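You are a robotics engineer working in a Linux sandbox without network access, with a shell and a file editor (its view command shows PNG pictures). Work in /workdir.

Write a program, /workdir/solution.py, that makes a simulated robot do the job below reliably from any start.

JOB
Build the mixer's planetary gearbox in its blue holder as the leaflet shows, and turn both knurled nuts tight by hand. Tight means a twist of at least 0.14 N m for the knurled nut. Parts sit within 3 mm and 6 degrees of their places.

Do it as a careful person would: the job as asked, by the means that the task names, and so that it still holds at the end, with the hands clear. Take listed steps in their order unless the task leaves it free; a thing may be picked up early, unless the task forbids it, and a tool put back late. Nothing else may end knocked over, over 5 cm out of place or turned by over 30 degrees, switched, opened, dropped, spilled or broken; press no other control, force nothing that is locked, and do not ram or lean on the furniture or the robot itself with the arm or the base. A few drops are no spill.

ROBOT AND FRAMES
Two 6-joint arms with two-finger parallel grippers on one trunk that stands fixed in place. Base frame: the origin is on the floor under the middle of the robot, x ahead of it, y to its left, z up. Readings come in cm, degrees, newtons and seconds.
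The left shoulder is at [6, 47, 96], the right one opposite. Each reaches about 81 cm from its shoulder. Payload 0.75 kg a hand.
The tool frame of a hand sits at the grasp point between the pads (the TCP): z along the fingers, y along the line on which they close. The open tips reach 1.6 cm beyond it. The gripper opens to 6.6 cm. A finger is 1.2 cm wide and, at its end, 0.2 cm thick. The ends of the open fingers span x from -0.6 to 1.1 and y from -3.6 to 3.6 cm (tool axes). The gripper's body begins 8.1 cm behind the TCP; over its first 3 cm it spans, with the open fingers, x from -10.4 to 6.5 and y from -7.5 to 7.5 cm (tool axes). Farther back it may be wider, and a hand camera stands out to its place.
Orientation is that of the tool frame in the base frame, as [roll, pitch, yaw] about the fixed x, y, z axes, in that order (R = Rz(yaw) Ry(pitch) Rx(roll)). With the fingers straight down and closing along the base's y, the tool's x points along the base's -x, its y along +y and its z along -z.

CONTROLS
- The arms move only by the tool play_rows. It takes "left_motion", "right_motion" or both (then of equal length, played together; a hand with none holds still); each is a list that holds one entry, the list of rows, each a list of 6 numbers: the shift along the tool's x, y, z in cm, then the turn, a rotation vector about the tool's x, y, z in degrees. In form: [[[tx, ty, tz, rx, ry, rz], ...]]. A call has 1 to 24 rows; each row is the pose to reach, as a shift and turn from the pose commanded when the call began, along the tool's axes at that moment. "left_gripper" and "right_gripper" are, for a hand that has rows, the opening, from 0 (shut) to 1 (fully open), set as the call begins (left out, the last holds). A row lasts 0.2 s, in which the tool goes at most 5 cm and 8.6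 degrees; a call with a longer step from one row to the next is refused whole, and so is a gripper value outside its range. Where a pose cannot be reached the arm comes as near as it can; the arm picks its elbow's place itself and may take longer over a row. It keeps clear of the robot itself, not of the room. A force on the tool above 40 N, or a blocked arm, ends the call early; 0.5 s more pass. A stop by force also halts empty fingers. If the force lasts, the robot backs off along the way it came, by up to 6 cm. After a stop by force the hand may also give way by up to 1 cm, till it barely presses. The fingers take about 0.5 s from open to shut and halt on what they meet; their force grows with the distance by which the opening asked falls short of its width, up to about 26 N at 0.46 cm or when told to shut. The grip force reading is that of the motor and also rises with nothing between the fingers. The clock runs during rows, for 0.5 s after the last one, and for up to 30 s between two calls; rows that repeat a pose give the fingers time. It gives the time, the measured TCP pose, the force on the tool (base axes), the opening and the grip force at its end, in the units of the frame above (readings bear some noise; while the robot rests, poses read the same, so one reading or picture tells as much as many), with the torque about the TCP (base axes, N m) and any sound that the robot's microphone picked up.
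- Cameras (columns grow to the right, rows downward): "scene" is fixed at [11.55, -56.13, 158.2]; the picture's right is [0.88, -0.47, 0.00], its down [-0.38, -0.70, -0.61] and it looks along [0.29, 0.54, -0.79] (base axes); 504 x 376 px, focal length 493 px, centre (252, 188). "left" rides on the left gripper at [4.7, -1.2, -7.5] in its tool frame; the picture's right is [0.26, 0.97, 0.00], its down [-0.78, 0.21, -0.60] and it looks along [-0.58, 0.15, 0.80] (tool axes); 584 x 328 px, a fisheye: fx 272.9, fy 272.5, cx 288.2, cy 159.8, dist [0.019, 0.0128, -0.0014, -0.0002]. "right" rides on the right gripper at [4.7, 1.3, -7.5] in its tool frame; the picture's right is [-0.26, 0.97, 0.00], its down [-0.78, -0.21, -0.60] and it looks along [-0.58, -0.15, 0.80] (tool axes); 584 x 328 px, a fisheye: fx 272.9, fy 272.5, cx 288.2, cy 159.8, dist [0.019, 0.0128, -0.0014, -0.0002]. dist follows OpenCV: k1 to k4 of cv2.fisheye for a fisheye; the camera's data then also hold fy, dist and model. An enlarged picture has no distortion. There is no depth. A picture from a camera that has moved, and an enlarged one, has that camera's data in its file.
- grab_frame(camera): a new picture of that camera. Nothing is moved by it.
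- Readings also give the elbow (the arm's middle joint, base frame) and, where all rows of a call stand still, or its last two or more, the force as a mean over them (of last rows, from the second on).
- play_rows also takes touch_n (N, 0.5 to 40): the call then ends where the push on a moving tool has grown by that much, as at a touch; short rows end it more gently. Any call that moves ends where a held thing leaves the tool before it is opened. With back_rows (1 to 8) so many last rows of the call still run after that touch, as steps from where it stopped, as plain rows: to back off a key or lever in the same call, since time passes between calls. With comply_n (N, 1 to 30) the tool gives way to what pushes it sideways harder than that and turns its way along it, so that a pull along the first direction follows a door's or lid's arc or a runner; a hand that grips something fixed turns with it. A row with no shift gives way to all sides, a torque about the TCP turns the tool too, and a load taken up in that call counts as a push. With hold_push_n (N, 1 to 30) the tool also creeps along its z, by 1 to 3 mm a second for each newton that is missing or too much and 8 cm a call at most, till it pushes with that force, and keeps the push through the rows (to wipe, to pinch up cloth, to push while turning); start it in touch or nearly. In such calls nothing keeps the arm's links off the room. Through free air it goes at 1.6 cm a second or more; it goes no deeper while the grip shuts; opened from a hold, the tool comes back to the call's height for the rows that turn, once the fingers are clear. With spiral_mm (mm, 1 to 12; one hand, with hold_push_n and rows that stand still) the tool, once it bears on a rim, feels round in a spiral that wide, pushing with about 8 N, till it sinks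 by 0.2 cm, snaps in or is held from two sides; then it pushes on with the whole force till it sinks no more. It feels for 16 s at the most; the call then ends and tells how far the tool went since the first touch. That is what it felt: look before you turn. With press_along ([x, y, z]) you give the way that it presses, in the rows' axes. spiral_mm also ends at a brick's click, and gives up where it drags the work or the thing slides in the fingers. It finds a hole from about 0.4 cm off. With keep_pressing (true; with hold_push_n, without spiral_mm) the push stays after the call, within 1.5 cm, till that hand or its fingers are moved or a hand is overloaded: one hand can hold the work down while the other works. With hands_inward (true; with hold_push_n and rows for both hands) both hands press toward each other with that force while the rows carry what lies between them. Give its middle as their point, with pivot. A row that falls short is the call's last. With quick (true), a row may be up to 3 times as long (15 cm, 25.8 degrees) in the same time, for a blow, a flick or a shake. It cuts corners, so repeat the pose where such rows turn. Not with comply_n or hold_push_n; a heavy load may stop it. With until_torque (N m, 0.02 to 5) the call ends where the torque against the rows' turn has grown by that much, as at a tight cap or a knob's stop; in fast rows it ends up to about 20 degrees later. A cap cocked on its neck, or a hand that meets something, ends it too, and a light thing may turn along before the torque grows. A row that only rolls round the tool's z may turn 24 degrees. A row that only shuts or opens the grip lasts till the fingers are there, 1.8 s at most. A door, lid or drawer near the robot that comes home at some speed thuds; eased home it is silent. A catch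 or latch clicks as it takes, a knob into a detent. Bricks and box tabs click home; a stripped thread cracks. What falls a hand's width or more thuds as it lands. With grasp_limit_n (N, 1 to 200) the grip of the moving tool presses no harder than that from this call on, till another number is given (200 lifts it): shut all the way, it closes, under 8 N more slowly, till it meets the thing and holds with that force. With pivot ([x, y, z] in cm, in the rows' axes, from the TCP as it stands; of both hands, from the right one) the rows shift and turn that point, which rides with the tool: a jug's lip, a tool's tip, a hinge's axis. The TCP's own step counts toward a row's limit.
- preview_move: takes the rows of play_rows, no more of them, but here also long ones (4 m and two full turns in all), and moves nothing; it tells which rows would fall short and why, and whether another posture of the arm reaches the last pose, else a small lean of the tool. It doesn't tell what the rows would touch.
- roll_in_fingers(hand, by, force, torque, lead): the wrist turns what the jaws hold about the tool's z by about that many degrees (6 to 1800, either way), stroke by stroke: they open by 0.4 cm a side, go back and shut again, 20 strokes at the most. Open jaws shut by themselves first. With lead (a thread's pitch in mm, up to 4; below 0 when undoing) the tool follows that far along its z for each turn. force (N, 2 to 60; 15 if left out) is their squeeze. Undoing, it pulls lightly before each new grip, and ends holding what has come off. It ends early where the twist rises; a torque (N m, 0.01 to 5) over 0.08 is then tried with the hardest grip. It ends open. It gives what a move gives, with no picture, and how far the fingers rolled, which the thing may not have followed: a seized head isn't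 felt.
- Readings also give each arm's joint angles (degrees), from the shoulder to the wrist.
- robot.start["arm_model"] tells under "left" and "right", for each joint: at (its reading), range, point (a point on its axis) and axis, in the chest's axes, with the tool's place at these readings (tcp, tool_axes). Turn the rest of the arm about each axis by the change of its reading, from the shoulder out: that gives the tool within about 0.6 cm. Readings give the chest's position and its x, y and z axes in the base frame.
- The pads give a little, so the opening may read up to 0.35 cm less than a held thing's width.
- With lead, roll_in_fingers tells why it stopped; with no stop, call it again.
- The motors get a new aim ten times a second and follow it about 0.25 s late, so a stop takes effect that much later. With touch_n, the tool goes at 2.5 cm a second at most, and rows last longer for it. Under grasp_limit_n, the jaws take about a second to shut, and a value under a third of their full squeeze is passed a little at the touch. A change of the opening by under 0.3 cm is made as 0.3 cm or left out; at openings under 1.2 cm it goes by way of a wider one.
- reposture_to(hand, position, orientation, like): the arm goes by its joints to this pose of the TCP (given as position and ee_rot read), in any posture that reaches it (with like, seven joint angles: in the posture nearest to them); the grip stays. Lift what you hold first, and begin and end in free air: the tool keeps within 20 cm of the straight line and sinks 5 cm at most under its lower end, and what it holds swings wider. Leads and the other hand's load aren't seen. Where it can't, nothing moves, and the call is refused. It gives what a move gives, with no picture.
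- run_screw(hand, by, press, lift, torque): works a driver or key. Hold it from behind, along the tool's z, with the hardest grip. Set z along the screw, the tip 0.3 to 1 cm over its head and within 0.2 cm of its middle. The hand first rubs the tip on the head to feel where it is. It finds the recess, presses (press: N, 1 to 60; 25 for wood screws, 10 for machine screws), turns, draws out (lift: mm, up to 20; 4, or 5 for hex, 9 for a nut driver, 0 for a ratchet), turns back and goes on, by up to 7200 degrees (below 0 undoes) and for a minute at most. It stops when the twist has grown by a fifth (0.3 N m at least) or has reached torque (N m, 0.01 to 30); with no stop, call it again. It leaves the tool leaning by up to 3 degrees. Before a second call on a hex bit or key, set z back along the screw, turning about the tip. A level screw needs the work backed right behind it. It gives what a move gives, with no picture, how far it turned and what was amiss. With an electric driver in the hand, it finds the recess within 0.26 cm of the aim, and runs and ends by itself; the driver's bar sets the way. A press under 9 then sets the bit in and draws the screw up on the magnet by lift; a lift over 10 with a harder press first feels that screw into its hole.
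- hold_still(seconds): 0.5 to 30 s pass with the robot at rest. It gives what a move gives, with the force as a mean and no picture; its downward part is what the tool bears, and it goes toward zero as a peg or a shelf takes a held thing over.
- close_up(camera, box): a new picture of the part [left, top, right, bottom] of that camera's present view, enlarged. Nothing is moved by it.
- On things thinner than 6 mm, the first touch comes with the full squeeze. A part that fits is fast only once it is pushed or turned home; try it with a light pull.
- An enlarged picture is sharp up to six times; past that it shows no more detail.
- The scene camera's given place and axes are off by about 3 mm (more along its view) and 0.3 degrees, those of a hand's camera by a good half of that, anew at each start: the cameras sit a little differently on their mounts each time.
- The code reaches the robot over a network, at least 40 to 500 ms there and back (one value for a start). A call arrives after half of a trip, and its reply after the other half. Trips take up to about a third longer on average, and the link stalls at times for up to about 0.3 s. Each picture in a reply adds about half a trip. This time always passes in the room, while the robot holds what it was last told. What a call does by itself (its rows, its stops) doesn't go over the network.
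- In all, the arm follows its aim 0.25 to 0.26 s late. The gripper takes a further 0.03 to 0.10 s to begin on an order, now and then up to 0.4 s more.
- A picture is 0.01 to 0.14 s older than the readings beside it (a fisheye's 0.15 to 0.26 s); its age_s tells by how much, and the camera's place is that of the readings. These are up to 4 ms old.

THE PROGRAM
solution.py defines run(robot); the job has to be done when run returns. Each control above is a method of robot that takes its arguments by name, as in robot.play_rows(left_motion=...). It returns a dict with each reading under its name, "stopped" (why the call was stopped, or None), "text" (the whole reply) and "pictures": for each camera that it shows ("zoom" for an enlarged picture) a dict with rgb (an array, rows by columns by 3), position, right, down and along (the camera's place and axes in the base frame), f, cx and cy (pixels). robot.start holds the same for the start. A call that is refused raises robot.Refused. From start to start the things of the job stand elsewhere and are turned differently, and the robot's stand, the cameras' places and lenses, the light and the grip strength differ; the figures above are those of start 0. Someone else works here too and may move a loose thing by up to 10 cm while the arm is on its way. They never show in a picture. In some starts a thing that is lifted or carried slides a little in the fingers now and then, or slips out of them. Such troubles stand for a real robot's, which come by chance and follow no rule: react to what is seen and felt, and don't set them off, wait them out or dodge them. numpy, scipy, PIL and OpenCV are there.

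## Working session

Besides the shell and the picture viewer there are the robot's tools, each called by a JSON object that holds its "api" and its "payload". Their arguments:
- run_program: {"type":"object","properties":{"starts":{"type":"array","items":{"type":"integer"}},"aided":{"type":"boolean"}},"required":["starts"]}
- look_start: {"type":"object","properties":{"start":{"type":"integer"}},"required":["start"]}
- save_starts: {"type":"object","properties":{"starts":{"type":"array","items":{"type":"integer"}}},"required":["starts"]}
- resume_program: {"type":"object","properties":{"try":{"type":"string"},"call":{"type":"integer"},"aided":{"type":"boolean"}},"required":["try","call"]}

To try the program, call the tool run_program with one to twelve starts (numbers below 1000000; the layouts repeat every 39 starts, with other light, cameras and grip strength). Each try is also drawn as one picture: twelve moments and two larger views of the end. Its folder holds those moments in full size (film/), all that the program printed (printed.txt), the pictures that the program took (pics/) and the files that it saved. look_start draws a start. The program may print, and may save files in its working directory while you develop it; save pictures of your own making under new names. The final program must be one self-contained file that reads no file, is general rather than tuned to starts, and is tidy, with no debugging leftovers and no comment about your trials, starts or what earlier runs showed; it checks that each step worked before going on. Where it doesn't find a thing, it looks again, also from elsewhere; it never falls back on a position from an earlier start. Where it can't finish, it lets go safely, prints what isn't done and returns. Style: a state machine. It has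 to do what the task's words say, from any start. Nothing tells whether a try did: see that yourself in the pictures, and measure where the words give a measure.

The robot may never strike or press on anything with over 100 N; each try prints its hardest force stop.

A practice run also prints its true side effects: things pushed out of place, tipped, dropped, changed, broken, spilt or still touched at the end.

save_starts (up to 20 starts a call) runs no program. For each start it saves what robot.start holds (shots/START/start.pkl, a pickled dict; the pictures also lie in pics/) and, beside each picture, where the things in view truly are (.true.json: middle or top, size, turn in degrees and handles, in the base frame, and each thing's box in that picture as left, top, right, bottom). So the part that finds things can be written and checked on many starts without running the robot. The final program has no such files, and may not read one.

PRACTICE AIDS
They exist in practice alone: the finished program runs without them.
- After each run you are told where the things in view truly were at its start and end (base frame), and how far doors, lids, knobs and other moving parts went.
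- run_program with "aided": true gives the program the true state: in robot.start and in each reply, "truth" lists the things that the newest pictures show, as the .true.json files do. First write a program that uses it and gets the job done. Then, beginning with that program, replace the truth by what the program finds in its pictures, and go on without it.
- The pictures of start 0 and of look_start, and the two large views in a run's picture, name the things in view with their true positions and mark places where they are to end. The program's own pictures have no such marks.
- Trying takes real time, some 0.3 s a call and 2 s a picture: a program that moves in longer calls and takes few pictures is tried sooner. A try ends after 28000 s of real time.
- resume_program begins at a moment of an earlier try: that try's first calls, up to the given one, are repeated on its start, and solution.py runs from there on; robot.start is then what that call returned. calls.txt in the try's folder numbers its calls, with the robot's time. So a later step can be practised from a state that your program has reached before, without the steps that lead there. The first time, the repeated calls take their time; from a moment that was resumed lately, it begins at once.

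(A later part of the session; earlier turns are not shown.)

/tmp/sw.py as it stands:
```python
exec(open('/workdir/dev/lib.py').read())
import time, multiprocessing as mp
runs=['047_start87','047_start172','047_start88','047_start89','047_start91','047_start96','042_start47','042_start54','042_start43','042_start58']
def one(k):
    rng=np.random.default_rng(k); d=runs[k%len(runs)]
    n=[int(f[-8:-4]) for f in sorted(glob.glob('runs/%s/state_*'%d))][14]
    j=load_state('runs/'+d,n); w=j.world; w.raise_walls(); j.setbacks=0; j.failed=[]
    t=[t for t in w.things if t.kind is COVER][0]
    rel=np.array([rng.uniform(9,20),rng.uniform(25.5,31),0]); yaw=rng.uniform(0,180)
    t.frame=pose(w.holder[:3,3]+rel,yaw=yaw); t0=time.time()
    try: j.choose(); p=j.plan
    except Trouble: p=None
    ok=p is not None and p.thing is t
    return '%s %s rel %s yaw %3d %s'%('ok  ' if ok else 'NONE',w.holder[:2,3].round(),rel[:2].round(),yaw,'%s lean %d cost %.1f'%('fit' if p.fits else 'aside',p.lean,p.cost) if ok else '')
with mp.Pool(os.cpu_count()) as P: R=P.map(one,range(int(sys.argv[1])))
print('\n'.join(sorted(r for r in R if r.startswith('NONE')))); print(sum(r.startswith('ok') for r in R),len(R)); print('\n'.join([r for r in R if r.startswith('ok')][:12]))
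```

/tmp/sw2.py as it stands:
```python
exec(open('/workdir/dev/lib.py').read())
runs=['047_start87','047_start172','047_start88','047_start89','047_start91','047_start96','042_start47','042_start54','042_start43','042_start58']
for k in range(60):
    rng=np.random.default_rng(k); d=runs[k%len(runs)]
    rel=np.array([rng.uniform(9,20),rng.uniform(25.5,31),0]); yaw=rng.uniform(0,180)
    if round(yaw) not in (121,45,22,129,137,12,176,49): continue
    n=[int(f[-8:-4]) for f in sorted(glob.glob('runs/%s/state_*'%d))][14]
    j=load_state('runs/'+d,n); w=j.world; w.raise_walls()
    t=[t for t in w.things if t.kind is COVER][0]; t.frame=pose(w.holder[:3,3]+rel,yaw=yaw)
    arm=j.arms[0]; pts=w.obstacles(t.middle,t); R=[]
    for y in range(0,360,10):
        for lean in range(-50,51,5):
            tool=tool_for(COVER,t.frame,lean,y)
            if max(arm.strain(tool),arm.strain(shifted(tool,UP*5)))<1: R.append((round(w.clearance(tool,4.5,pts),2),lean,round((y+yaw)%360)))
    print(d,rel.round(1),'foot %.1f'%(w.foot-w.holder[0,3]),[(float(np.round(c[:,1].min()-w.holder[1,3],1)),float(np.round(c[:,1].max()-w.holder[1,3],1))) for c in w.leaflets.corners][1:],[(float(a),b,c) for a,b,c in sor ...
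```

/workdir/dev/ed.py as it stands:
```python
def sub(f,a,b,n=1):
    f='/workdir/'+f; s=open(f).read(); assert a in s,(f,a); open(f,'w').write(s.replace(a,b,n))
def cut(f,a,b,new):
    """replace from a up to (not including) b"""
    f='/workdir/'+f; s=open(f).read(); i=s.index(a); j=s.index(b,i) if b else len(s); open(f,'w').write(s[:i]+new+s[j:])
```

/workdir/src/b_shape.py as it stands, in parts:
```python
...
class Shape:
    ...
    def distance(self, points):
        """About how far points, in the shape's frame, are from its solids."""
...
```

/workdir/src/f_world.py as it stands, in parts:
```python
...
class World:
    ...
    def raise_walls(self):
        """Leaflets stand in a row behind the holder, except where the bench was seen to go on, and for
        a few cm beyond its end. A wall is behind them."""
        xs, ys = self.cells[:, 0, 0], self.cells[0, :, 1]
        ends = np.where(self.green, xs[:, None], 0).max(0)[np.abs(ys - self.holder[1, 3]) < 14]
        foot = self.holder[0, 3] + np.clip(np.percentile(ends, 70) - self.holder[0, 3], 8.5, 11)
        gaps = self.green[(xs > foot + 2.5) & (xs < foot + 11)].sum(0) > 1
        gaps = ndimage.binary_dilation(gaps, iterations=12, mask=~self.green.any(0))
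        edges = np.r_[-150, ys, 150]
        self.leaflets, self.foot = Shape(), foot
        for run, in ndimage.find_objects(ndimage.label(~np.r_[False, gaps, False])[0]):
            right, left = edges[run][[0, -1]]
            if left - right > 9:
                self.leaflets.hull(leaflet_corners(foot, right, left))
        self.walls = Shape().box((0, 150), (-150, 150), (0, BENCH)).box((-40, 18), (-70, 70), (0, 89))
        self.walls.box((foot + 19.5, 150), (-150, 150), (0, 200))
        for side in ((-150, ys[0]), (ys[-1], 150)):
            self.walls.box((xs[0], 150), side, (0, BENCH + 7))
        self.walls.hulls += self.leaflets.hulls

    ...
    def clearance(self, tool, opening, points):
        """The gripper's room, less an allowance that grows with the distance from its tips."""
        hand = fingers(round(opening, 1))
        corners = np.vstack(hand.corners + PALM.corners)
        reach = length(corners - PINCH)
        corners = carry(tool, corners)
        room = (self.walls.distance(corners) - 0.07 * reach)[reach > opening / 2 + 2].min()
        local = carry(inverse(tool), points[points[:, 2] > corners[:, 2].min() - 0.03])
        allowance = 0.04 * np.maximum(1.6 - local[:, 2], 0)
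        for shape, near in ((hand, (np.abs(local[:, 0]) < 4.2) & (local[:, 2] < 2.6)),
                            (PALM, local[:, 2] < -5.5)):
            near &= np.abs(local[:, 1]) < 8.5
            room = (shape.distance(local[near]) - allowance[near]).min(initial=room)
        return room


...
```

View /workdir/v/a.png

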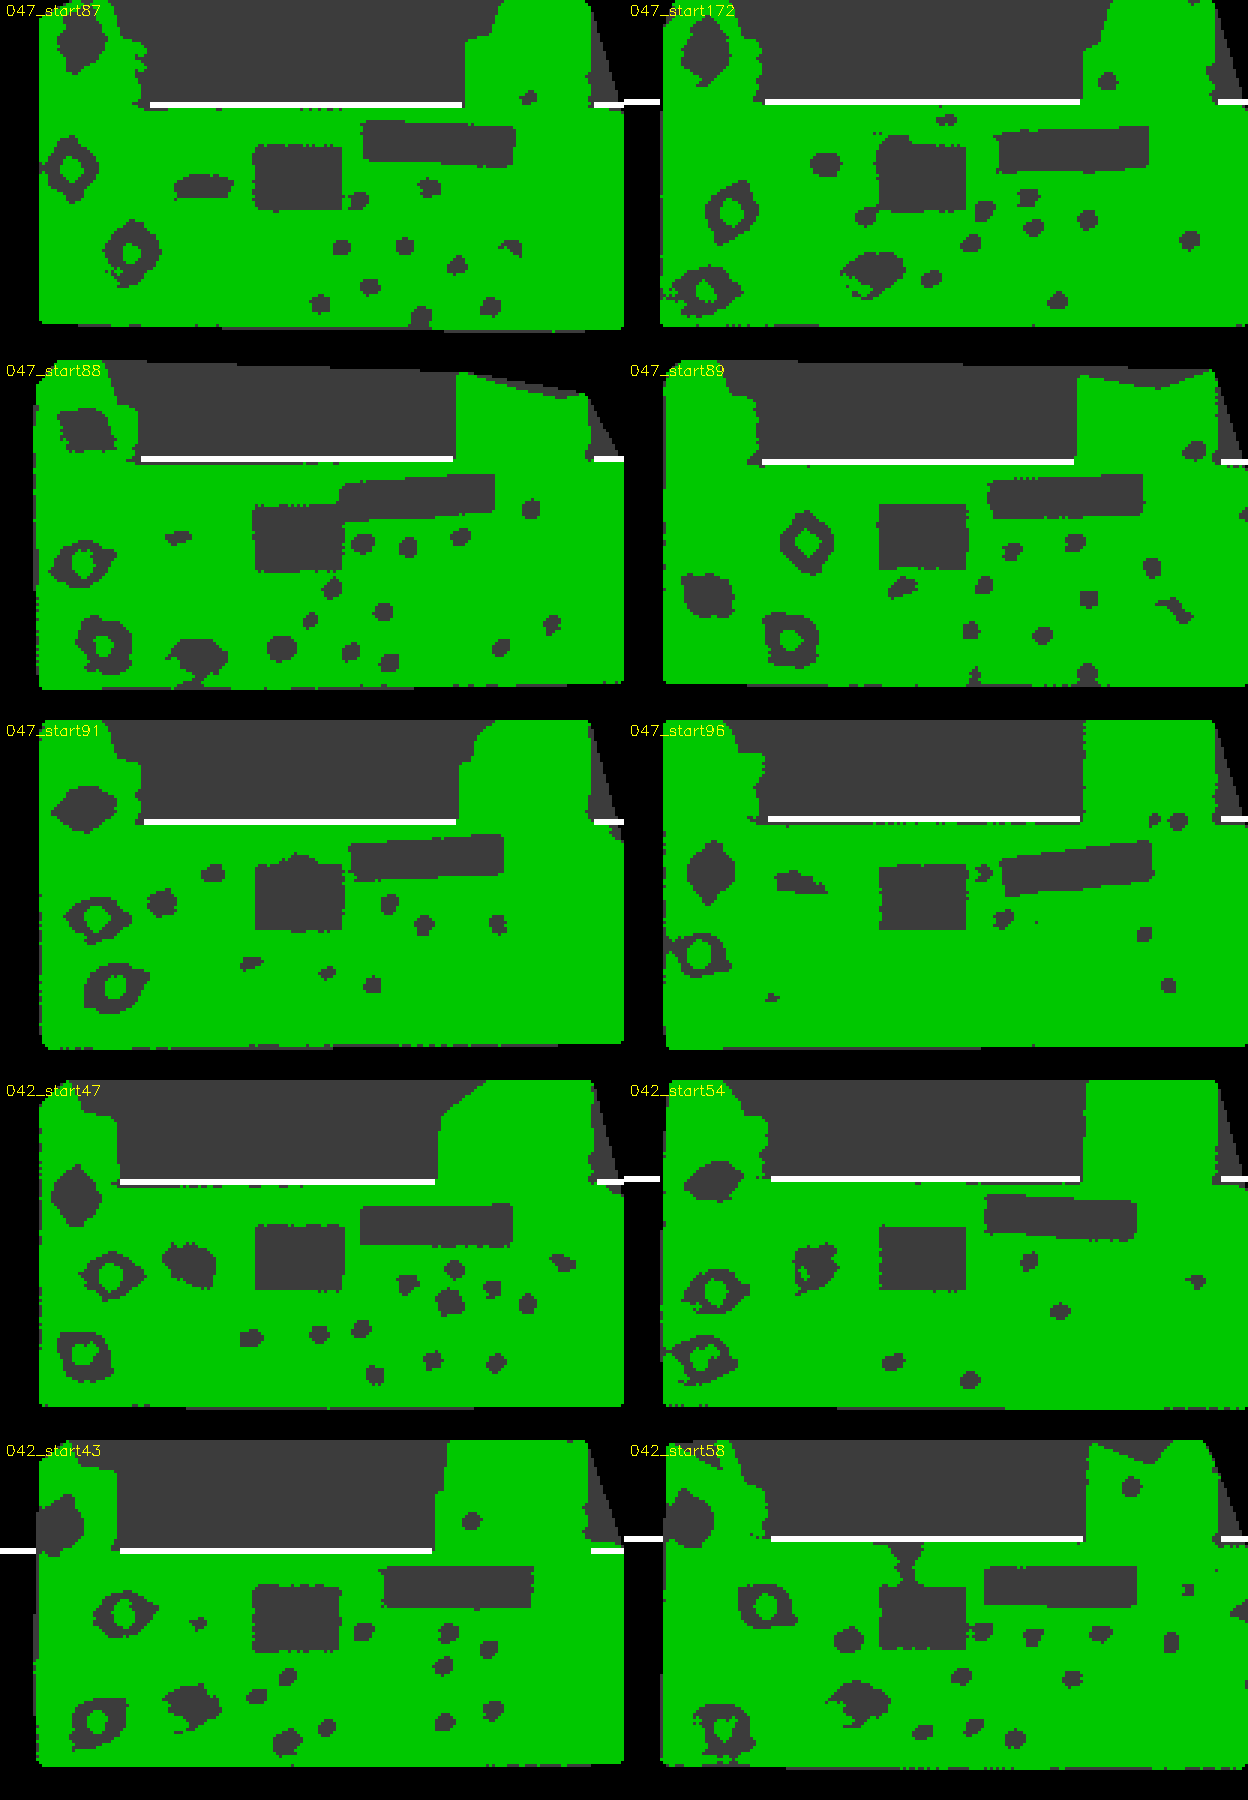

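```bash
cd /workdir; cat > /tmp/p.py <<'E'
exec(open('dev/ed.py').read())
sub('src/f_world.py','''        gaps = ndimage.binary_dilation(gaps, iterations=12, mask=~self.green.any(0))
''','''        beyond = ndimage.binary_dilation(~self.green.any(0), iterations=4)
        gaps = ndimage.binary_dilation(gaps, iterations=12, mask=beyond)
''')
E
python3 /tmp/p.py; python3 /tmp/sw.py 60; python3 /tmp/sw2.py
```

```text
NONE [46.  6.] rel [18. 30.] yaw 137 
NONE [50.  1.] rel [14. 27.] yaw  12 
NONE [50.  1.] rel [17. 26.] yaw 176 
NONE [50.  1.] rel [19. 26.] yaw  49 
56 60
ok   [45.  0.] rel [16. 27.] yaw   7 fit lean -15 cost 0.3
ok   [45.  6.] rel [15. 31.] yaw  25 fit lean -10 cost 0.3
ok   [56. -4.] rel [12. 27.] yaw 146 aside lean -25 cost 2.9
ok   [50.  0.] rel [10. 27.] yaw 144 fit lean -35 cost 1.7
ok   [55.  1.] rel [19. 28.] yaw 175 fit lean -35 cost 3.8
ok   [51.  6.] rel [18. 30.] yaw  92 fit lean -25 cost 0.6
ok   [50.  1.] rel [15. 27.] yaw  66 fit lean 45 cost 9.9
ok   [50.  6.] rel [16. 30.] yaw 139 fit lean -20 cost 1.2
ok   [46.  6.] rel [13. 31.] yaw  57 fit lean -15 cost 0.3
ok   [ 45. -10.] rel [19. 27.] yaw 108 aside lean -35 cost 1.9
ok   [45.  0.] rel [20. 27.] yaw 149 fit lean -15 cost 2.6
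ok   [45.  6.] rel [10. 28.] yaw 108 fit lean -10 cost 0.3
047_start91 [19.4 28.3  0. ] foot 9.6 [(-21.0, 21.0), (39.8, 149.4)] [(0.52, 45, 346), (0.4, 40, 336), (0.36, 35, 336), (0.31, -35, 156)]
042_start58 [13.6 30.6  0. ] foot 10.0 [(-21.4, 20.6), (39.4, 159.7)] [(2.25, 40, 9), (2.16, -35, 189), (2.15, -10, 199), (2.04, 45, 9)]
047_start87 [12.1 28.   0. ] foot 9.2 [(-21.8, 20.2), (39.8, 149.7)] [(2.64, -5, 112), (2.34, -30, 172), (2.3, -25, 172), (2.28, 10, 252)]
042_start47 [14.4 26.8  0. ] foot 9.6 [(-18.2, 24.2), (39.8, 149.3)] [(-0.15, -15, 122), (-0.18, 40, 312), (-0.23, 35, 312), (-0.24, 35, 292)]
042_start54 [16.7 27.2  0. ] foot 10.0 [(-21.0, 20.6), (39.8, 144.4)] [(1.74, -35, 162), (1.58, -30, 162), (1.47, 40, 342), (1.44, 35, 332)]
047_start172 [18.9 25.9  0. ] foot 9.6 [(-21.0, 21.4), (39.8, 144.3)] [(0.42, 50, 331), (0.26, 40, 321), (0.22, -35, 151), (0.22, -45, 151)]
042_start54 [16.7 29.1  0. ] foot 10.0 [(-21.0, 20.6), (39.8, 144.4)] [(1.37, 45, 2), (1.25, 35, 352), (1.15, 50, 2), (1.08, -40, 182)]
047_start96 [15.3 28.4  0. ] foot 10.0 [(-21.0, 21.0), (39.8, 143.8)] [(1.79, -35, 177), (1.7, 35, 357), (1.68, -30, 177), (1.64, 30, 347)]
042_start47 [19.  25.9  0. ] foot 9.6 [(-18.2, 24.2), (39.8, 149.3)] [(-0.47, 40, 299), (-0.8, 45, 309), (-0.83, 45, 299), (-0.85, 40, 309)]
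```

```bash
cd /workdir; cat > /tmp/p.py <<'E'
exec(open('dev/ed.py').read())
sub('src/f_world.py','''        room = (self.walls.distance(corners) - 0.07 * reach)[reach > opening / 2 + 2].min()
''','''        room = (self.walls.distance(corners) - 0.07 * reach)[reach > opening / 2 + 2].min()
        room = max(room, room / 8 + 0.085)  # at need, a part of that allowance is given up
''')
E
python3 /tmp/p.py; python3 /tmp/sw.py 60 | head -8; cat src/e_arm.py
```

```text
NONE [46.  6.] rel [18. 30.] yaw 137 
NONE [50.  1.] rel [19. 26.] yaw  49 
58 60
ok   [45.  0.] rel [16. 27.] yaw   7 fit lean -15 cost 0.3
ok   [45.  6.] rel [15. 31.] yaw  25 fit lean -10 cost 0.3
ok   [56. -4.] rel [12. 27.] yaw 146 aside lean -25 cost 2.9
ok   [50.  0.] rel [10. 27.] yaw 144 fit lean -35 cost 1.7
ok   [55.  1.] rel [19. 28.] yaw 175 fit lean -35 cost 3.8
# ----------------------------------------------------------------------------------------------
# The arms.
# ----------------------------------------------------------------------------------------------

JOINTS = [0, 1, 3, 4, 5, 6]
SHOULDER = 1
PLAY = np.array([0.3, 1.7, 0.3, 0.3, 0.2, 0.4])  # how far a joint's aim turns back before it follows


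class Trouble(Exception):
    """A step did not go as planned."""


class Chain:
    """The angles of an arm's six joints against the pose of its tool."""

    def __init__(self, model, chest):
        at = np.array(model["at"])[JOINTS]
        _, self.shoulder, elbow, _, wrist, _ = np.array(model["point"])[JOINTS] + chest
        self.limits = np.array(model["range"])[JOINTS].T
        self.sense = np.sign(model["axis"][0][2])
        upper = elbow - self.shoulder
        self.upper, self.fore = length(upper), length(wrist - elbow)
        self.hand = length(model["tcp"] + chest - wrist)
        self.crook = math.atan2(upper @ heading(self.sense * at[0]), upper[2]) / RAD - at[1]

    def forward(self, angles):
        swing, shoulder, elbow, twist, bend, roll = angles
        base = about_z(self.sense * swing)
        fore = base @ about_y(shoulder + elbow)
        tool = fore @ about_z(self.sense * twist) @ about_y(bend) @ about_z(self.sense * roll)
        return pose(self.shoulder + self.upper * base @ about_y(shoulder + self.crook)[:, 2]
                    + self.fore * fore[:, 2] + self.hand * tool[:, 2], tool)

    def backward(self, tool):
        """The angles for a pose, with the elbow up and the wrist bent forward; None if too far."""
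        x, y, z = tool[:3, 3] - self.hand * tool[:3, 2] - self.shoulder
        span = math.hypot(x, y, z)
        if not 10 < span < self.upper + self.fore + 2:
            return None
        span = min(span, self.upper + self.fore - 0.2)
        swing = math.atan2(y, x) / RAD
        elbow = math.acos((span ** 2 - self.upper ** 2 - self.fore ** 2) / (2 * self.upper * self.fore))
        shoulder = math.atan2(math.hypot(x, y), z) - math.atan2(
            self.fore * math.sin(elbow), self.upper + self.fore * math.cos(elbow))
        wrist = (about_z(swing) @ about_y((shoulder + elbow) / RAD)).T @ tool[:3, :3]
        return np.array([self.sense * swing, shoulder / RAD - self.crook, elbow / RAD + self.crook,
                         self.sense * math.atan2(wrist[1, 2], wrist[0, 2]) / RAD,
                         math.acos(min(1.0, wrist[2, 2])) / RAD,
                         self.sense * math.atan2(wrist[2, 1], -wrist[2, 0]) / RAD])

    def nearest(self, tool, angles):
        """The angles for a pose that lies close to the one at the given angles."""
        for _ in range(4):
            rates = self.rates(angles)
            angles = angles + np.linalg.solve(rates.T @ rates + 1e-4 * np.eye(6),
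                                              rates.T @ gap(tool, self.forward(angles)))
        return angles

    def rates(self, angles):
        here = self.forward(angles)
        return np.stack([gap(self.forward(angles + step), here) for step in np.eye(6) / 100], 1) * 100


class Arm:
    """One arm. Its motors lag behind their aim and the tool lies off their readings; poses given
    to it and read from it are true ones, as well as the pictures have shown them."""

    def __init__(self, robot, name):
        self.robot, self.name = robot, name
        self.chain = Chain(robot.start["arm_model"][name], np.array(robot.start["chest position"]))
        self.note(robot.start)
        self.aim = self.chain.forward(self.angles)
        self.lens = View(robot.start["pictures"][name])
        self.given_mount = self.mount = inverse(self.aim) @ self.lens.frame
        self.offsets = np.zeros(6)
        self.correction = np.eye(4)
        self.lag = np.array([-0.1, -1.8, 0.3, 0.0, -0.5, -0.2])
        self.play = PLAY / 2
        self.asked = FULL_OPENING

    def note(self, reply):
        rotation = Rotation.from_euler("xyz", reply[self.name + "_ee_rot"], degrees=True)
        self.angles = self.chain.nearest(pose(reply[self.name + "_position"], rotation.as_matrix()),
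                                         np.array(reply[self.name + "_joint angles"])[JOINTS])
        self.opening = reply[self.name + "_opening"]
        self.force = np.array(reply[self.name + "_wrist_force"])
        self.torque = np.array(reply[self.name + "_wrist_torque"])

    @property
    def tool(self):
        return self.tool_at(self.angles)

    def tool_at(self, angles):
        return self.correction @ self.chain.forward(angles + self.offsets)

    def angles_for(self, tool):
        angles = self.chain.backward(inverse(self.correction) @ tool)
        return None if angles is None else angles - self.offsets

    def strain(self, tool):
        """How awkward a pose is for the arm: 0 at ease, 1 or more where it must not be sent."""
        angles = self.angles_for(tool)
        if angles is None:
            return 9.0
        low, high = self.chain.limits
        room = np.minimum(angles - low, high - angles).min()
        return max(0.0, (12 - room) / 8, (50 - angles[2]) / 24, (30 - angles[4]) / 18,
                   (abs(angles[3]) - 100) / 40)

    def send(self, aims, **options):
        """Send the motors' aim through these poses. Returns why it was stopped, if it was."""
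        for first in range(0, len(aims), 24):
            back = inverse(self.aim)
            rows = [[*(back @ aim)[:3, 3].tolist(), *turn_of((back @ aim)[:3, :3]).tolist()]
                    for aim in aims[first:first + 24]]
            reply = self.robot.play_rows(**{self.name + "_motion": [rows]}, **options)
            self.note(reply)
            self.aim = aims[first + len(rows) - 1]
            if reply["stopped"]:
                self.aim = self.chain.forward(self.angles)
                return reply["stopped"]
            if "out of reach" in reply["text"]:
                self.aim_here(reply)
                return "out of reach"
        return None

    def aim_here(self, reply):
        """Set the motors' aim, which is not known after a row fell short, to where the tool is."""
        self.aim = self.chain.forward(self.angles)
        self.note(self.robot.reposture_to(
            hand=self.name, position=reply[self.name + "_position"],
            orientation=reply[self.name + "_ee_rot"], like=reply[self.name + "_joint angles"]))

    @property
    def lead(self):
        return self.chain.nearest(self.aim, self.angles) - self.angles

    def drive(self, path, **options):
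        """Run the joints' aim through these angles."""
        aims = [self.aim]
        for aim in map(self.chain.forward, path):
            start, way = aims[-1], gap(aim, aims[-1])
            count = int(max(length(way[:3]) / 4.8, length(way[3:]) / 8.3)) + 1
            aims += [between(start, aim, (k + 1) / count) for k in range(count)]
        stopped = self.send(aims[1:], **options)
        if stopped:
            self.play = PLAY / 2
            raise Trouble(stopped)

    def follow(self, path, **options):
        """Run the joints through these angles, leading each by its usual lag in the way it goes."""
        aims, last = [], self.angles
        for angles in path:
            before = self.play
            self.play = np.where(np.abs(angles - last) > 0.015, PLAY * (angles > last), before)
            if abs(self.play - before)[SHOULDER] > 0.6:
                aims.append(last + self.lag + self.play)
            aims.append(angles + self.lag + self.play)
            last = angles
        self.drive(aims, **options)
        self.lag = self.lag + np.clip(last - self.angles, -0.6, 0.6) / 4

    def glide(self, path, pace=1.0, **options):
        """Follow a line of joint angles, easing in and out."""
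        path = np.vstack([self.angles, path])
        low, high = self.chain.limits
        if np.abs(np.diff(path, axis=0)).max() > 35 or not ((low < path) & (path < high))[1:].all():
            raise Trouble("the joints cannot follow this way")
        tools = [self.chain.forward(angles) for angles in path]
        ways = np.array([gap(*pair) for pair in itertools.pairwise(tools)])
        marks = np.cumsum(np.r_[0, np.maximum(length(ways[:, :3]) / 3, length(ways[:, 3:]) / 7)])
        marks /= pace
        ease = min(marks[-1] / 2, 1.5)
        count = int(marks[-1] + 2 * ease) + 2
        speed = np.minimum(np.arange(count) + 0.7, np.arange(count)[::-1] + 0.3).clip(0, 2 * ease + 0.01)
        times = np.cumsum(speed) / speed.sum() * marks[-1]
        self.follow(np.stack([np.interp(times, marks, joint) for joint in path.T], 1), **options)

    def through(self, tools):
        """Joint angles for these poses."""
        path = [self.angles_for(tool) for tool in tools]
        if any(angles is None for angles in path):
            raise Trouble("out of reach")
        return path

    def line(self, start, end):
        """Joint angles along the straight line between two poses."""
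        way = gap(end, start)
        count = int(max(length(way[:3]), length(way[3:]) / 3)) + 1
        return self.through(between(start, end, (k + 1) / count) for k in range(count))

    def slide(self, target, pace=0.6, **options):
        self.glide(self.line(self.tool, target), pace, **options)

    def rise(self, height, pace):
        """Go straight up, at first slowly."""
        start = self.tool
        self.slide(shifted(start, UP * 1.2), 0.15)
        self.slide(shifted(start, UP * height), pace)

    def miss(self, target, point):
        """Shift of a point of the tool, and turn, that are left to the target."""
        return np.r_[carry(target, point) - carry(self.tool, point), gap(target, self.tool)[3:]]

    def approach(self, miss, point, side_lead=0.8):
        """One fine step. A joint that turns back gets lost in its play, so few of them do. The aim
        gets at most so far beside a tool that is held up."""
        if length(miss[:2]) > 4 or length(miss[3:]) > 25:
            raise Trouble("the arm is far from its place")
        rates = self.chain.rates(self.angles + self.offsets)
        rates[:3] += np.cross(rates[3:].T * RAD, self.tool[:3, :3] @ point).T
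        weights = np.array([50, 50, 12, 2, 2, 1])
        gains = np.r_[0.65, 0.65, 0.85, [np.clip(length(miss[3:]) / 3, 0.4, 0.9)] * 3]
        weighted = np.vstack([rates * weights[:, None], 1.5 * np.eye(6)])
        wanted = np.r_[miss * weights * gains, np.zeros(6)]
        ways, choices = np.where(self.play > PLAY / 2, 1, -1), []
        for signs in map(np.array, itertools.product((1, -1), repeat=6)):
            amounts, left = nnls(weighted * signs, wanted)
            bother = (signs != ways) @ [2, 9 * (ways[SHOULDER] > 0), 3, 1, 2, 0.1]
            choices.append((left ** 2 + bother, amounts * signs))
        change = min(choices, key=lambda choice: choice[0])[1]
        lead = self.lead - 0.6 * PLAY * ways * (change * ways < -0.01)
        sideways = rates[:2] @ lead
        if length(sideways) > side_lead:
            lead -= np.linalg.solve(rates, np.r_[sideways - side_lead * unit(sideways), np.zeros(4)])
        if change[SHOULDER] > 0.01:
            lead[SHOULDER] = max(self.lead[SHOULDER], self.lag[SHOULDER] + PLAY[SHOULDER] - 0.4)
        elif change[SHOULDER] < -0.01:
            lead[SHOULDER] = min(self.lead[SHOULDER], self.lag[SHOULDER] + 0.3)
        self.play = np.where(np.abs(change) > 0.01, PLAY * (change > 0), self.play)
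        self.drive([self.angles + lead + share * change for share in (0.7, 1)])

    def settle(self, target, point=PINCH, within=0.08, under=0.3):
        """Bring a point of the tool to where it lies in the target pose, or at most so far under."""
        for tried in range(24):
            miss, slack = self.miss(target, point), max(1, tried / 8)
            if (length(miss[:2]) < within * slack and -0.1 < miss[2] / slack < under
                    and length(miss[3:]) < 1.2 * slack):
                return
            if tried % 7 == 4 and length(miss[3:]) > 1.5 * slack:  # fine steps mend no tilt
                self.slide(shifted(target, UP * 0.6), 0.3)
            else:
                self.approach(np.r_[miss[:2], max(miss[2], -0.4), miss[3:]], point)
        raise Trouble("the arm does not get to its place")

    def relax(self):
        """Take the downward push off the tool."""
        lead = self.lead
        lead[SHOULDER] = min(lead[SHOULDER], self.lag[SHOULDER] + PLAY[SHOULDER] - 0.5)
        self.drive([self.angles + lead])

    def grip(self, opening, force=200):
        self.asked = float(np.clip(opening, 0, FULL_OPENING))
        return self.send([self.aim], grasp_limit_n=force,
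                         **{self.name + "_gripper": self.asked / FULL_OPENING})

    def holds(self, kind):
        return self.asked == 0 and abs(self.opening + 0.1 - kind.width) < 0.3

    def look(self, point, radius):
        """An enlarged picture of what lies round a point."""
        self.lens.frame = self.tool @ self.mount
        reply = self.robot.close_up(camera=self.name, box=self.lens.box_round(point, radius))
        return self.view_of(reply["pictures"]["zoom"])

    def look_wide(self):
        return self.view_of(self.robot.grab_frame(camera=self.name)["pictures"][self.name])

    def look_at_fingers(self):
        """A picture of the open fingers, placed in the tool's frame."""
        view = self.look(carry(self.tool, [0.3, 0, 1]), 4.5)
        view.blockers, view.frame = [], self.mount
        return view

    def correct(self, motion, view):
        """Take in that the world appeared in a view as if moved so."""
        back = inverse(motion)
        self.correction = back @ self.correction
        view.frame = back @ view.frame
        view.blockers = [(shape, back @ frame, grow) for shape, frame, grow in view.blockers]

    def view_of(self, picture):
        self.angles = self.chain.nearest(camera_frame(picture) @ inverse(self.given_mount), self.angles)
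        view = View(picture, self.tool @ self.mount, self.lens.bench)
        view.blockers.append((fingers(round(self.opening, 1)), self.tool, 0.06))
        return view
```

```bash
cd /workdir; cat src/g_see.py src/g_sort.py
```

```text
# ----------------------------------------------------------------------------------------------
# Finding the holder, and learning from it how the arms and cameras lie off their readings.
# ----------------------------------------------------------------------------------------------


class SceneCamera:
    def __init__(self, robot):
        self.robot = robot
        self.lens = View(robot.start["pictures"]["scene"])

    def look_wide(self):
        return View(self.robot.grab_frame(camera="scene")["pictures"]["scene"], bench=self.lens.bench)

    def look(self, point, radius):
        box = self.lens.box_round(point, radius)
        return View(self.robot.close_up(camera="scene", box=box)["pictures"]["zoom"], bench=self.lens.bench)


def blobs(mask, least):
    count, labels, stats, middles = cv2.connectedComponentsWithStats(mask.astype(np.uint8))
    return [(labels == k, middles[k]) for k in range(1, count) if stats[k, 4] >= least]


def holder_guesses(view):
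    """Places on the bench where something blue of about the holder's size lies."""
    guesses = []
    for mask, middle in blobs(view.colours["blue"], 40):
        place = view.on_level(middle, BENCH + 1.5)
        if 15 < mask.sum() / view.scale(place) ** 2 < 200 and abs(place[1]) < 30 and place[0] < 66:
            guesses.append(pose([*place[:2], BENCH]))
    return guesses


def fit_holder(view, frame, spread, search):
    first = fit([view], [(HOLDER, frame)], frame[:3, 3], spread, search=search, reach=0.6, grain=0.12)
    frame = first.motion @ frame
    second = fit([view], [(HOLDER, frame)], frame[:3, 3], spread, reach=0.25)
    second.motion = second.motion @ first.motion
    return second


def seek_holder(camera, tilt):
    """The holder's pose as seen by a camera whose own tilt is known so well, or None."""
    for guess in holder_guesses(camera.look_wide()):
        view = camera.look(guess[:3, 3] + 2 * UP, 9)
        found = fit_holder(view, guess, spread_of([3, 3, tilt], [tilt, tilt, 2 + tilt]), 5)
        if found.match > 0.55:
            return pose([*(found.motion @ guess)[:2, 3], BENCH], yaw=yaw_of(found.motion))
    return None


def solve_offsets(arms, sights, seen):
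    """Joint offsets of the arms, and the holder's pose, from sights of it: each the arm, its
    angles and the holder's pose in its camera's frame."""
    def holder_of(values):
        return pose(seen[:3, 3] + values[:3], yaw=yaw_of(seen) + values[3])

    def misses(values):
        offsets = dict(zip(arms, values[4:].reshape(-1, 6)))
        found = [values[:4] / (0.5, 0.5, 0.05, 0.4), values[4:] / 3]
        for arm, angles, holder in sights:
            believed = arm.chain.forward(angles + offsets[arm]) @ arm.mount @ holder
            found.append(gap(believed, holder_of(values)) / np.repeat([0.2, 0.4], 3))
        return np.concatenate(found)

    values = least_squares(misses, np.zeros(4 + 6 * len(arms)), loss="soft_l1").x
    for arm, offsets in zip(arms, values[4:].reshape(-1, 6)):
        arm.offsets = offsets
    return holder_of(values)


def fit_fingers(views):
    """Where the open fingers are in views that are placed in the tool's frame."""
    def tried(share):
        start = pose(share * (views[0].eye - PINCH))
        found = fit(views, [(fingers(FULL_OPENING), start)], np.zeros(3), spread_of(0.25, 0.01),
                    search=0.6, reach=0.25)
        return found.match, found.motion @ start

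    return best(map(tried, np.linspace(-0.06, 0.06, 5)))


def move(things, motion):
    for thing in things:
        thing.frame = motion @ thing.frame


def find_turn(view, group, parts, others, angles, doubt, reach):
    """The motion by which a group among the parts has turned about its axis, tried from these angles."""
    pivot, spread = group[0].frame[:3, 3], spread_of([0.03, 0.03, 0.002], [0.01, 0.01, doubt])
    others = others + [(*thing.body, 0.02) for thing in parts if thing not in group]

    def tried(angle):
        start = nudge(np.r_[0, 0, 0, 0, 0, angle], pivot)
        bodies = [(thing.kind.shape, start @ thing.frame) for thing in group]
        found = fit([view], bodies, pivot, spread, others, reach=reach)
        return (found.match - 0.25) * found.count - 6 * (angle != 0), found.motion @ start

    match, motion = best(map(tried, angles))
    note("turned", group[0].kind.name, match, gap(motion @ group[0].frame, group[0].frame))
    return motion


def fit_gearbox(view, holder, built, in_front, point, search):
    """How well the gearbox matches a view, the motion by which it appears moved, and its parts'
    poses. It has some play in its holder, and the carrier on top turns freely with its planets."""
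    motion, parts = np.eye(4), [replace(thing) for thing in built]
    casing = [thing for thing in parts if thing.kind.eared]
    carriers = [[thing for thing in parts[carrier:] if not thing.kind.eared]
                for carrier, covered in ((2, 7), (8, 13)) if carrier < len(parts) <= covered]
    for search in (search, 0):
        bodies = [(HOLDER, motion @ holder)] + [thing.body for thing in parts]
        found = fit([view], bodies, point, spread_of(0.4, 0.7), in_front, search, 0.25)
        note("gearbox", found.match, found.count, gap(found.motion @ pose(point), pose(point)))
        motion = found.motion @ motion
        move(parts, found.motion)
        others = [*in_front, (HOLDER, motion @ holder, 0)]
        if casing:
            move(parts, find_turn(view, casing, parts, others, (0, -3, 3), 1, 0.15))
        for group in carriers:
            move(group, find_turn(view, group, parts, others, range(-40, 41, 8), 3, 0.12))
        if found.match > 0.5:
            break
    return found.match, motion, [inverse(motion) @ thing.frame for thing in parts]


def resting_spread(kind, frame, shift, rise):
    """How far off a part may be that lies about so on something."""
    spread = spread_of([shift, shift, rise], [2.5, 2.5, 4] if tipped(frame) else 0.4)
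    spread[3:, 3:] += 16 * bool(kind.period) * np.outer(frame[:3, 2], frame[:3, 2])
    return spread


def best(tries):
    return max(tries, key=lambda entry: entry[0])


def refine(views, kind, frame, spread, others=(), search=0.0, reach=0.2):
    found = fit(views, [(kind.shape, frame)], kind.middle(frame), spread, others, search, reach, 0.05)
    return found.match, found.motion @ frame


def fit_part(view, kind, frame, spread, others=(), search=0.0):
    """A part's best match and pose near a frame. Its teeth and its close-lying rims are easily
    taken one for another, so the fit starts from several turns and distances."""
    _, frame = best(refine([view], kind, frame @ pose(yaw=angle), spread, others, search)
                    for angle in kind.phases)
    to_eye = view.eye - carry(frame, UP * kind.height)
    return best(refine([view], kind, shifted(frame, share * to_eye), spread, others, reach=0.06)
                for share in (-0.025, 0, 0.025))


def fit_slid(view, kind, frame, tool):
    """The best match and pose of a part that may have slid and tilted between the pads."""
    pinch, spread = carry(tool, PINCH), spread_of(0.25, 3)
    return best(refine([view], kind, nudge(np.r_[-UP * sunk, tool[:3, 1] * tilt], pinch) @ frame, spread, search=0.7)
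                for sunk, tilt in itertools.product((-0.4, 0, 0.4, 0.8), (0, -7, 7, -15, 15)))


def fit_caught(views, kind, seat, entry, others):
    """The best match and pose of a part that may be caught anywhere on the way to its seat."""
    def tried(frame, *searches):
        for search in searches:
            match, frame = refine(views, kind, frame, spread_of(0.4, 4), others, search, 0.4)
        return match, frame

    tilts = [np.zeros(3), *(heading(np.arange(6) * 60.0) * 12), *(heading(np.arange(8) * 45.0) * 25)]
    tries = [tried(shifted(nudge(np.r_[0, 0, 0, tilt], carry(seat, UP * kind.grip)) @ seat, UP * height), 1.5)
             for tilt in tilts for height in np.arange(0, entry + 0.7, 0.5)]
    _, frame = best(tried(frame, 0, 0, 0) for _, frame in sorted(tries, key=lambda entry: -entry[0])[:8])
    return best(refine(views, kind, frame @ pose(yaw=angle), spread_of(0.2, 3), others) for angle in kind.phases)
# ----------------------------------------------------------------------------------------------
# Telling what lies on the bench.
# ----------------------------------------------------------------------------------------------


def unexplained(world, view, known, grow, thinnest):
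    """Patches of the view's grid, largest first, that show neither the bench nor a known thing."""
    pixels, places = view.grid
    shows = {name: mask[pixels[..., 1], pixels[..., 0]] for name, mask in view.colours.items()}
    mask = ~shows["green"] & ~shows["blue"] & world.on_bench(places)
    mask[mask] = view.sees(places[mask], [(world.leaflets, np.eye(4), 0.3),
                                          *((shape, frame, 0.2) for shape, frame, _ in view.blockers)])
    for thing in known:
        if thing.kind is BLOCK:
            mask &= ~(view.covered_by(*thing.body, 0.7) & shows["bronze"])
        else:
            mask &= ~view.covered_by(*thing.body, grow)
    area = (view.scale(view.on_level(view.size / 2, BENCH)) / pixels[0, 1, 0]) ** 2
    width = 2 * int(thinnest * area ** 0.5 / 2) + 1
    mask = cv2.morphologyEx(mask.astype(np.uint8), cv2.MORPH_OPEN, np.ones((width, width)))
    return sorted((patch for patch, _ in blobs(mask, 0.3 * area)), key=np.sum, reverse=True)


def on_same_ray(view, kind, frame, level, shift=0):
    """The frame moved till the part's middle is on this level and appears shifted by so many pixels."""
    middle = kind.middle(frame)
    return shifted(frame, view.on_level(view.project(middle) + shift, level) - middle)


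def rested(world, view, kind, frame):
    """The pose that looks the same in the view and rests on what lies under it."""
    if tipped(frame):
        for _ in range(2):
            frame = on_same_ray(view, kind, frame, kind.middle(frame)[2] - world.drop(kind, frame))
        return frame
    for level in BENCH + np.array([2.72, 2.0, 1.2, 0.9, 0.7, 0.6, 0]):
        place = view.on_level(view.project(kind.middle(frame)), level + kind.height / 2)
        if world.support(kind, place)[1] > level - 0.05:
            break
    return pose([*place[:2], level], yaw=yaw_of(frame))


def search_for(world, view, kind, tilt, place, reach, others):
    """The poses near a place in which the edges of a kind with this tilt lie best on the view's."""
    def laid(angle):
        frame = pose(rotation=about_z(angle) @ about_y(tilt))
        return shifted(frame, np.r_[(place - kind.middle(frame))[:2], BENCH - kind.heights(frame)[0]])

    def tried(frame, reach, grain=0.06):
        shift, score = view.best_shift([(kind.shape, frame)], reach, others, grain)
        return score, on_same_ray(view, kind, frame, kind.middle(frame)[2], shift)

    turns = np.arange(3) * kind.period / 3 if kind.period else [0]
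    if tilt:
        tries = [tried(laid(angle), reach, 0.12) for angle in range(0, 360, 6)]
        peaks = [now for last, now, following in zip(tries[-1:] + tries, tries, tries[1:] + tries)
                 if now[0] >= max(last[0], following[0])]
        starts = sorted(peaks, key=lambda entry: -entry[0])[:3]
    else:
        starts = [best(tried(laid(angle), reach) for angle in turns)]
    if kind.period > 30:
        turns = np.arange(0, kind.period, 5 if kind.eared else 10)
    for _, frame in starts:
        frame = rested(world, view, kind, frame)
        score, frame = best(tried(frame @ pose(yaw=angle), 0.25 if kind.period > 30 else 0.6) for angle in turns)
        if score > (0.13 if tilt else 0.2):
            yield rested(world, view, kind, frame)


def stands_out(view, kind, frame):
    """Whether the bench or the holder shows round a part, and not within it."""
    x, y = np.moveaxis(view.grid[0], 2, 0)
    bare = (view.colours["green"] | view.colours["blue"])[y, x]
    body, near, around = (view.covered_by(kind.shape, frame, grow) for grow in (0, 0.15, 0.5))
    return bare[body].mean() < 0.5 < bare[around & ~near].mean()


def weigh(view, kind, frame, others):
    """Fit a part near a frame. Returns the length of edge that speaks for it, its match and pose."""
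    match, frame = fit_part(view, kind, frame, resting_spread(kind, frame, 0.3, 0.3), others)
    if (match < kind.least_match(frame) or view.sees(carry(frame, kind.shape.skin)).mean() < 0.75
            or not view.has_colour(kind.colour, kind.shape, frame, others, not tipped(frame))
            or tipped(frame) and not stands_out(view, kind, frame)):
        return 0.0, match, frame
    edges = len(view.edges([(kind.shape, frame)], others)[0]) * kind.shape.spacing
    return (match + 0.05 - kind.least_match(frame)) * math.sqrt(edges), match, frame


def identify(world, view, patch, others, seen, missed):
    """The new part that best explains a patch of the view, or None. Missed kinds may have tipped over."""
    pixels = view.grid[0][patch]
    span = 2 * cv2.minEnclosingCircle(view.grid[1][patch][:, :2].astype(np.float32))[1]
    tries = [(0, 0, None)]
    for kind, tilt in [(kind, 0) for kind in PARTS] + [(kind, tilt) for kind in missed for tilt in kind.lying]:
        shown = view.colours[kind.colour][pixels[:, 1], pixels[:, 0]] if kind.colour != "steel" else [1]
        if span > 0.7 * (min(kind.size, 5) if tilt else kind.width) and np.mean(shown) > 0.03:
            place = view.on_level(pixels.mean(0), BENCH + (1 if tilt else min(kind.grip + 0.5, kind.height)))
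            reach = min(4, abs(span - kind.width) / 2 + 1 + bool(tilt))
            for frame in search_for(world, view, kind, tilt, place, reach, others):
                evidence, match, frame = weigh(view, kind, frame, others)
                if all(length(kind.middle(frame) - other.middle) > 1 for other in seen):
                    tries.append((evidence, match, Thing(kind, frame)))
    note("  ident", "%.1f" % span, *("%s:%.0f/%.2f/%.2f" % (t[2].kind.name, tilt_of(t[2].frame), t[1], t[0]) for t in sorted(tries, key=lambda t: (-t[0], -t[1]))[:3] if t[1]))
    return best(tries)[2]


def find_block(world, view):
    pixels, places = view.grid
    wood = view.colours["bronze"] & world.on_bench(places)
    wood[wood] = view.sees(places[wood], [(world.leaflets, np.eye(4), 0.3)])
    for patch, _ in blobs(ndimage.binary_opening(wood, iterations=3), 1500):
        top = view.on_level(pixels[patch], BENCH + BLOCK.height)[:, :2].astype(np.float32)
        middle, (first, second), angle = cv2.minAreaRect(top)
        frame = pose([*middle, BENCH], yaw=angle + 90 * (first > second))
        found = fit([view], [(BLOCK.shape, frame)], frame[:3, 3], spread_of([3, 3, 0.01], [0.01, 0.01, 3]),
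                    search=6, reach=0.8, grain=0.15)
        note("block", found.match, found.count, max(first, second))
        if max(first, second) > 6 and found.match > 0.5 and found.count > 110:
            world.enter(Thing(BLOCK, found.motion @ frame))


def vanished(view, thing):
    """Whether a view shows bare bench where a loose thing was."""
    covered = view.covered_by(*thing.body)
    return view.sees(thing.middle[None])[0] and covered.any() and view.colours["green"][covered].mean() > 0.9


def take_stock(world, view, missed):
    """Bring the world's loose things up to date with an enlarged view. Returns those seen in it."""
    known = [thing for thing in world.things if thing.fitted or thing.kind is BLOCK]
    seen, failed = [], np.zeros(view.grid[1].shape[:2], bool)
    for _ in range(10):
        patches = [patch for patch in unexplained(world, view, known + seen, 0.12, 0.2) if not failed[patch].all()]
        if not patches:
            break
        others = [(*body, 0.05) for body in world.gearbox()] + [
            (thing.kind.shape, shifted(thing.frame, 1.5 * unit(view.eye - thing.middle)), 0.12)
            for thing in seen if thing.kind.height > 2.5]
        thing = identify(world, view, patches[0], others, seen, missed)
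        if thing is None:
            failed |= patches[0]
        else:
            seen.append(thing)
            world.enter(Thing(thing.kind, rested(world, view, thing.kind, thing.frame)))
    for thing in seen:
        world.enter(Thing(thing.kind, rested(world, view, thing.kind, thing.frame)))
    return seen
```

```bash
cd /workdir; ./mk harness n0 t1; cat /tmp/e2.sh; cat dev/n0.py dev/t1.py | head -80
```

```text
#!/bin/sh
# troubles of a run
grep -a "^[a-z_]*: \|ASIDE\|BAD\|tight\|caught\|Not done\|not to be\|STOCK" $1/notes.txt | grep -av "head pan" | cut -c1-${2:-170}
def nut_truth(job,tag):
    for x in DBG.last or []:
        if x['name']=='knurled nut' and length(np.array(x['centre'][:2])-job.seat[:2,3])<2: print('   ',tag,'truth',x['centre'],x['foot_top_z'],'yaw',x['yaw'],'tilt',x['tilt'])
UPTO=19
def judge(job):
    thing=job.plan.thing
    xs=[x for x in DBG.last or [] if KINDS_BY.get(x['name']) is thing.kind]
    x=min(xs,key=lambda x:length(np.array(x['centre'])-thing.middle),default=None)
    if x is None: return
    ok=x['tilt']<4 and abs(x['foot_top_z'][0]-job.seat[2,3])<.35
    print('   TRUTH',x['centre'],x['foot_top_z'],'tilt',x['tilt'],'seat z %.2f'%job.seat[2,3],'' if ok else 'BAD')
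class Stop(Exception): pass
_next=Job.next_step
def _n(job): judge(job); return _next(job)
Job.next_step=_n
_choose=Job.choose
def _c(job):
    if getattr(job,'judged',None)!=len(job.built):
        job.judged=len(job.built); checkpoint(job); note('T',len(job.built),'%.0f'%(time.time()-DBG.t0))
        if not job.built: note('STOCK',[(t.kind.name,t.frame[:3,3].round(1).tolist(),round(tilt_of(t.frame))) for t in job.world.things if t.frame[2,3]>74.01 or tipped(t.frame)],len(job.world.things),[k.name for k in job.lacking()])
    if len(job.built)>=UPTO: raise Stop
    return _choose(job)
Job.choose=_c
def run(robot):
    DBG.robot=robot=Proxy(robot); job=restore() if RESUME else Job(robot)
    try: job.run()
    except Stop: pass
    except Exception: traceback.print_exc()
    finally: _print('built',len(job.built),job.doubts); dump(job)
```

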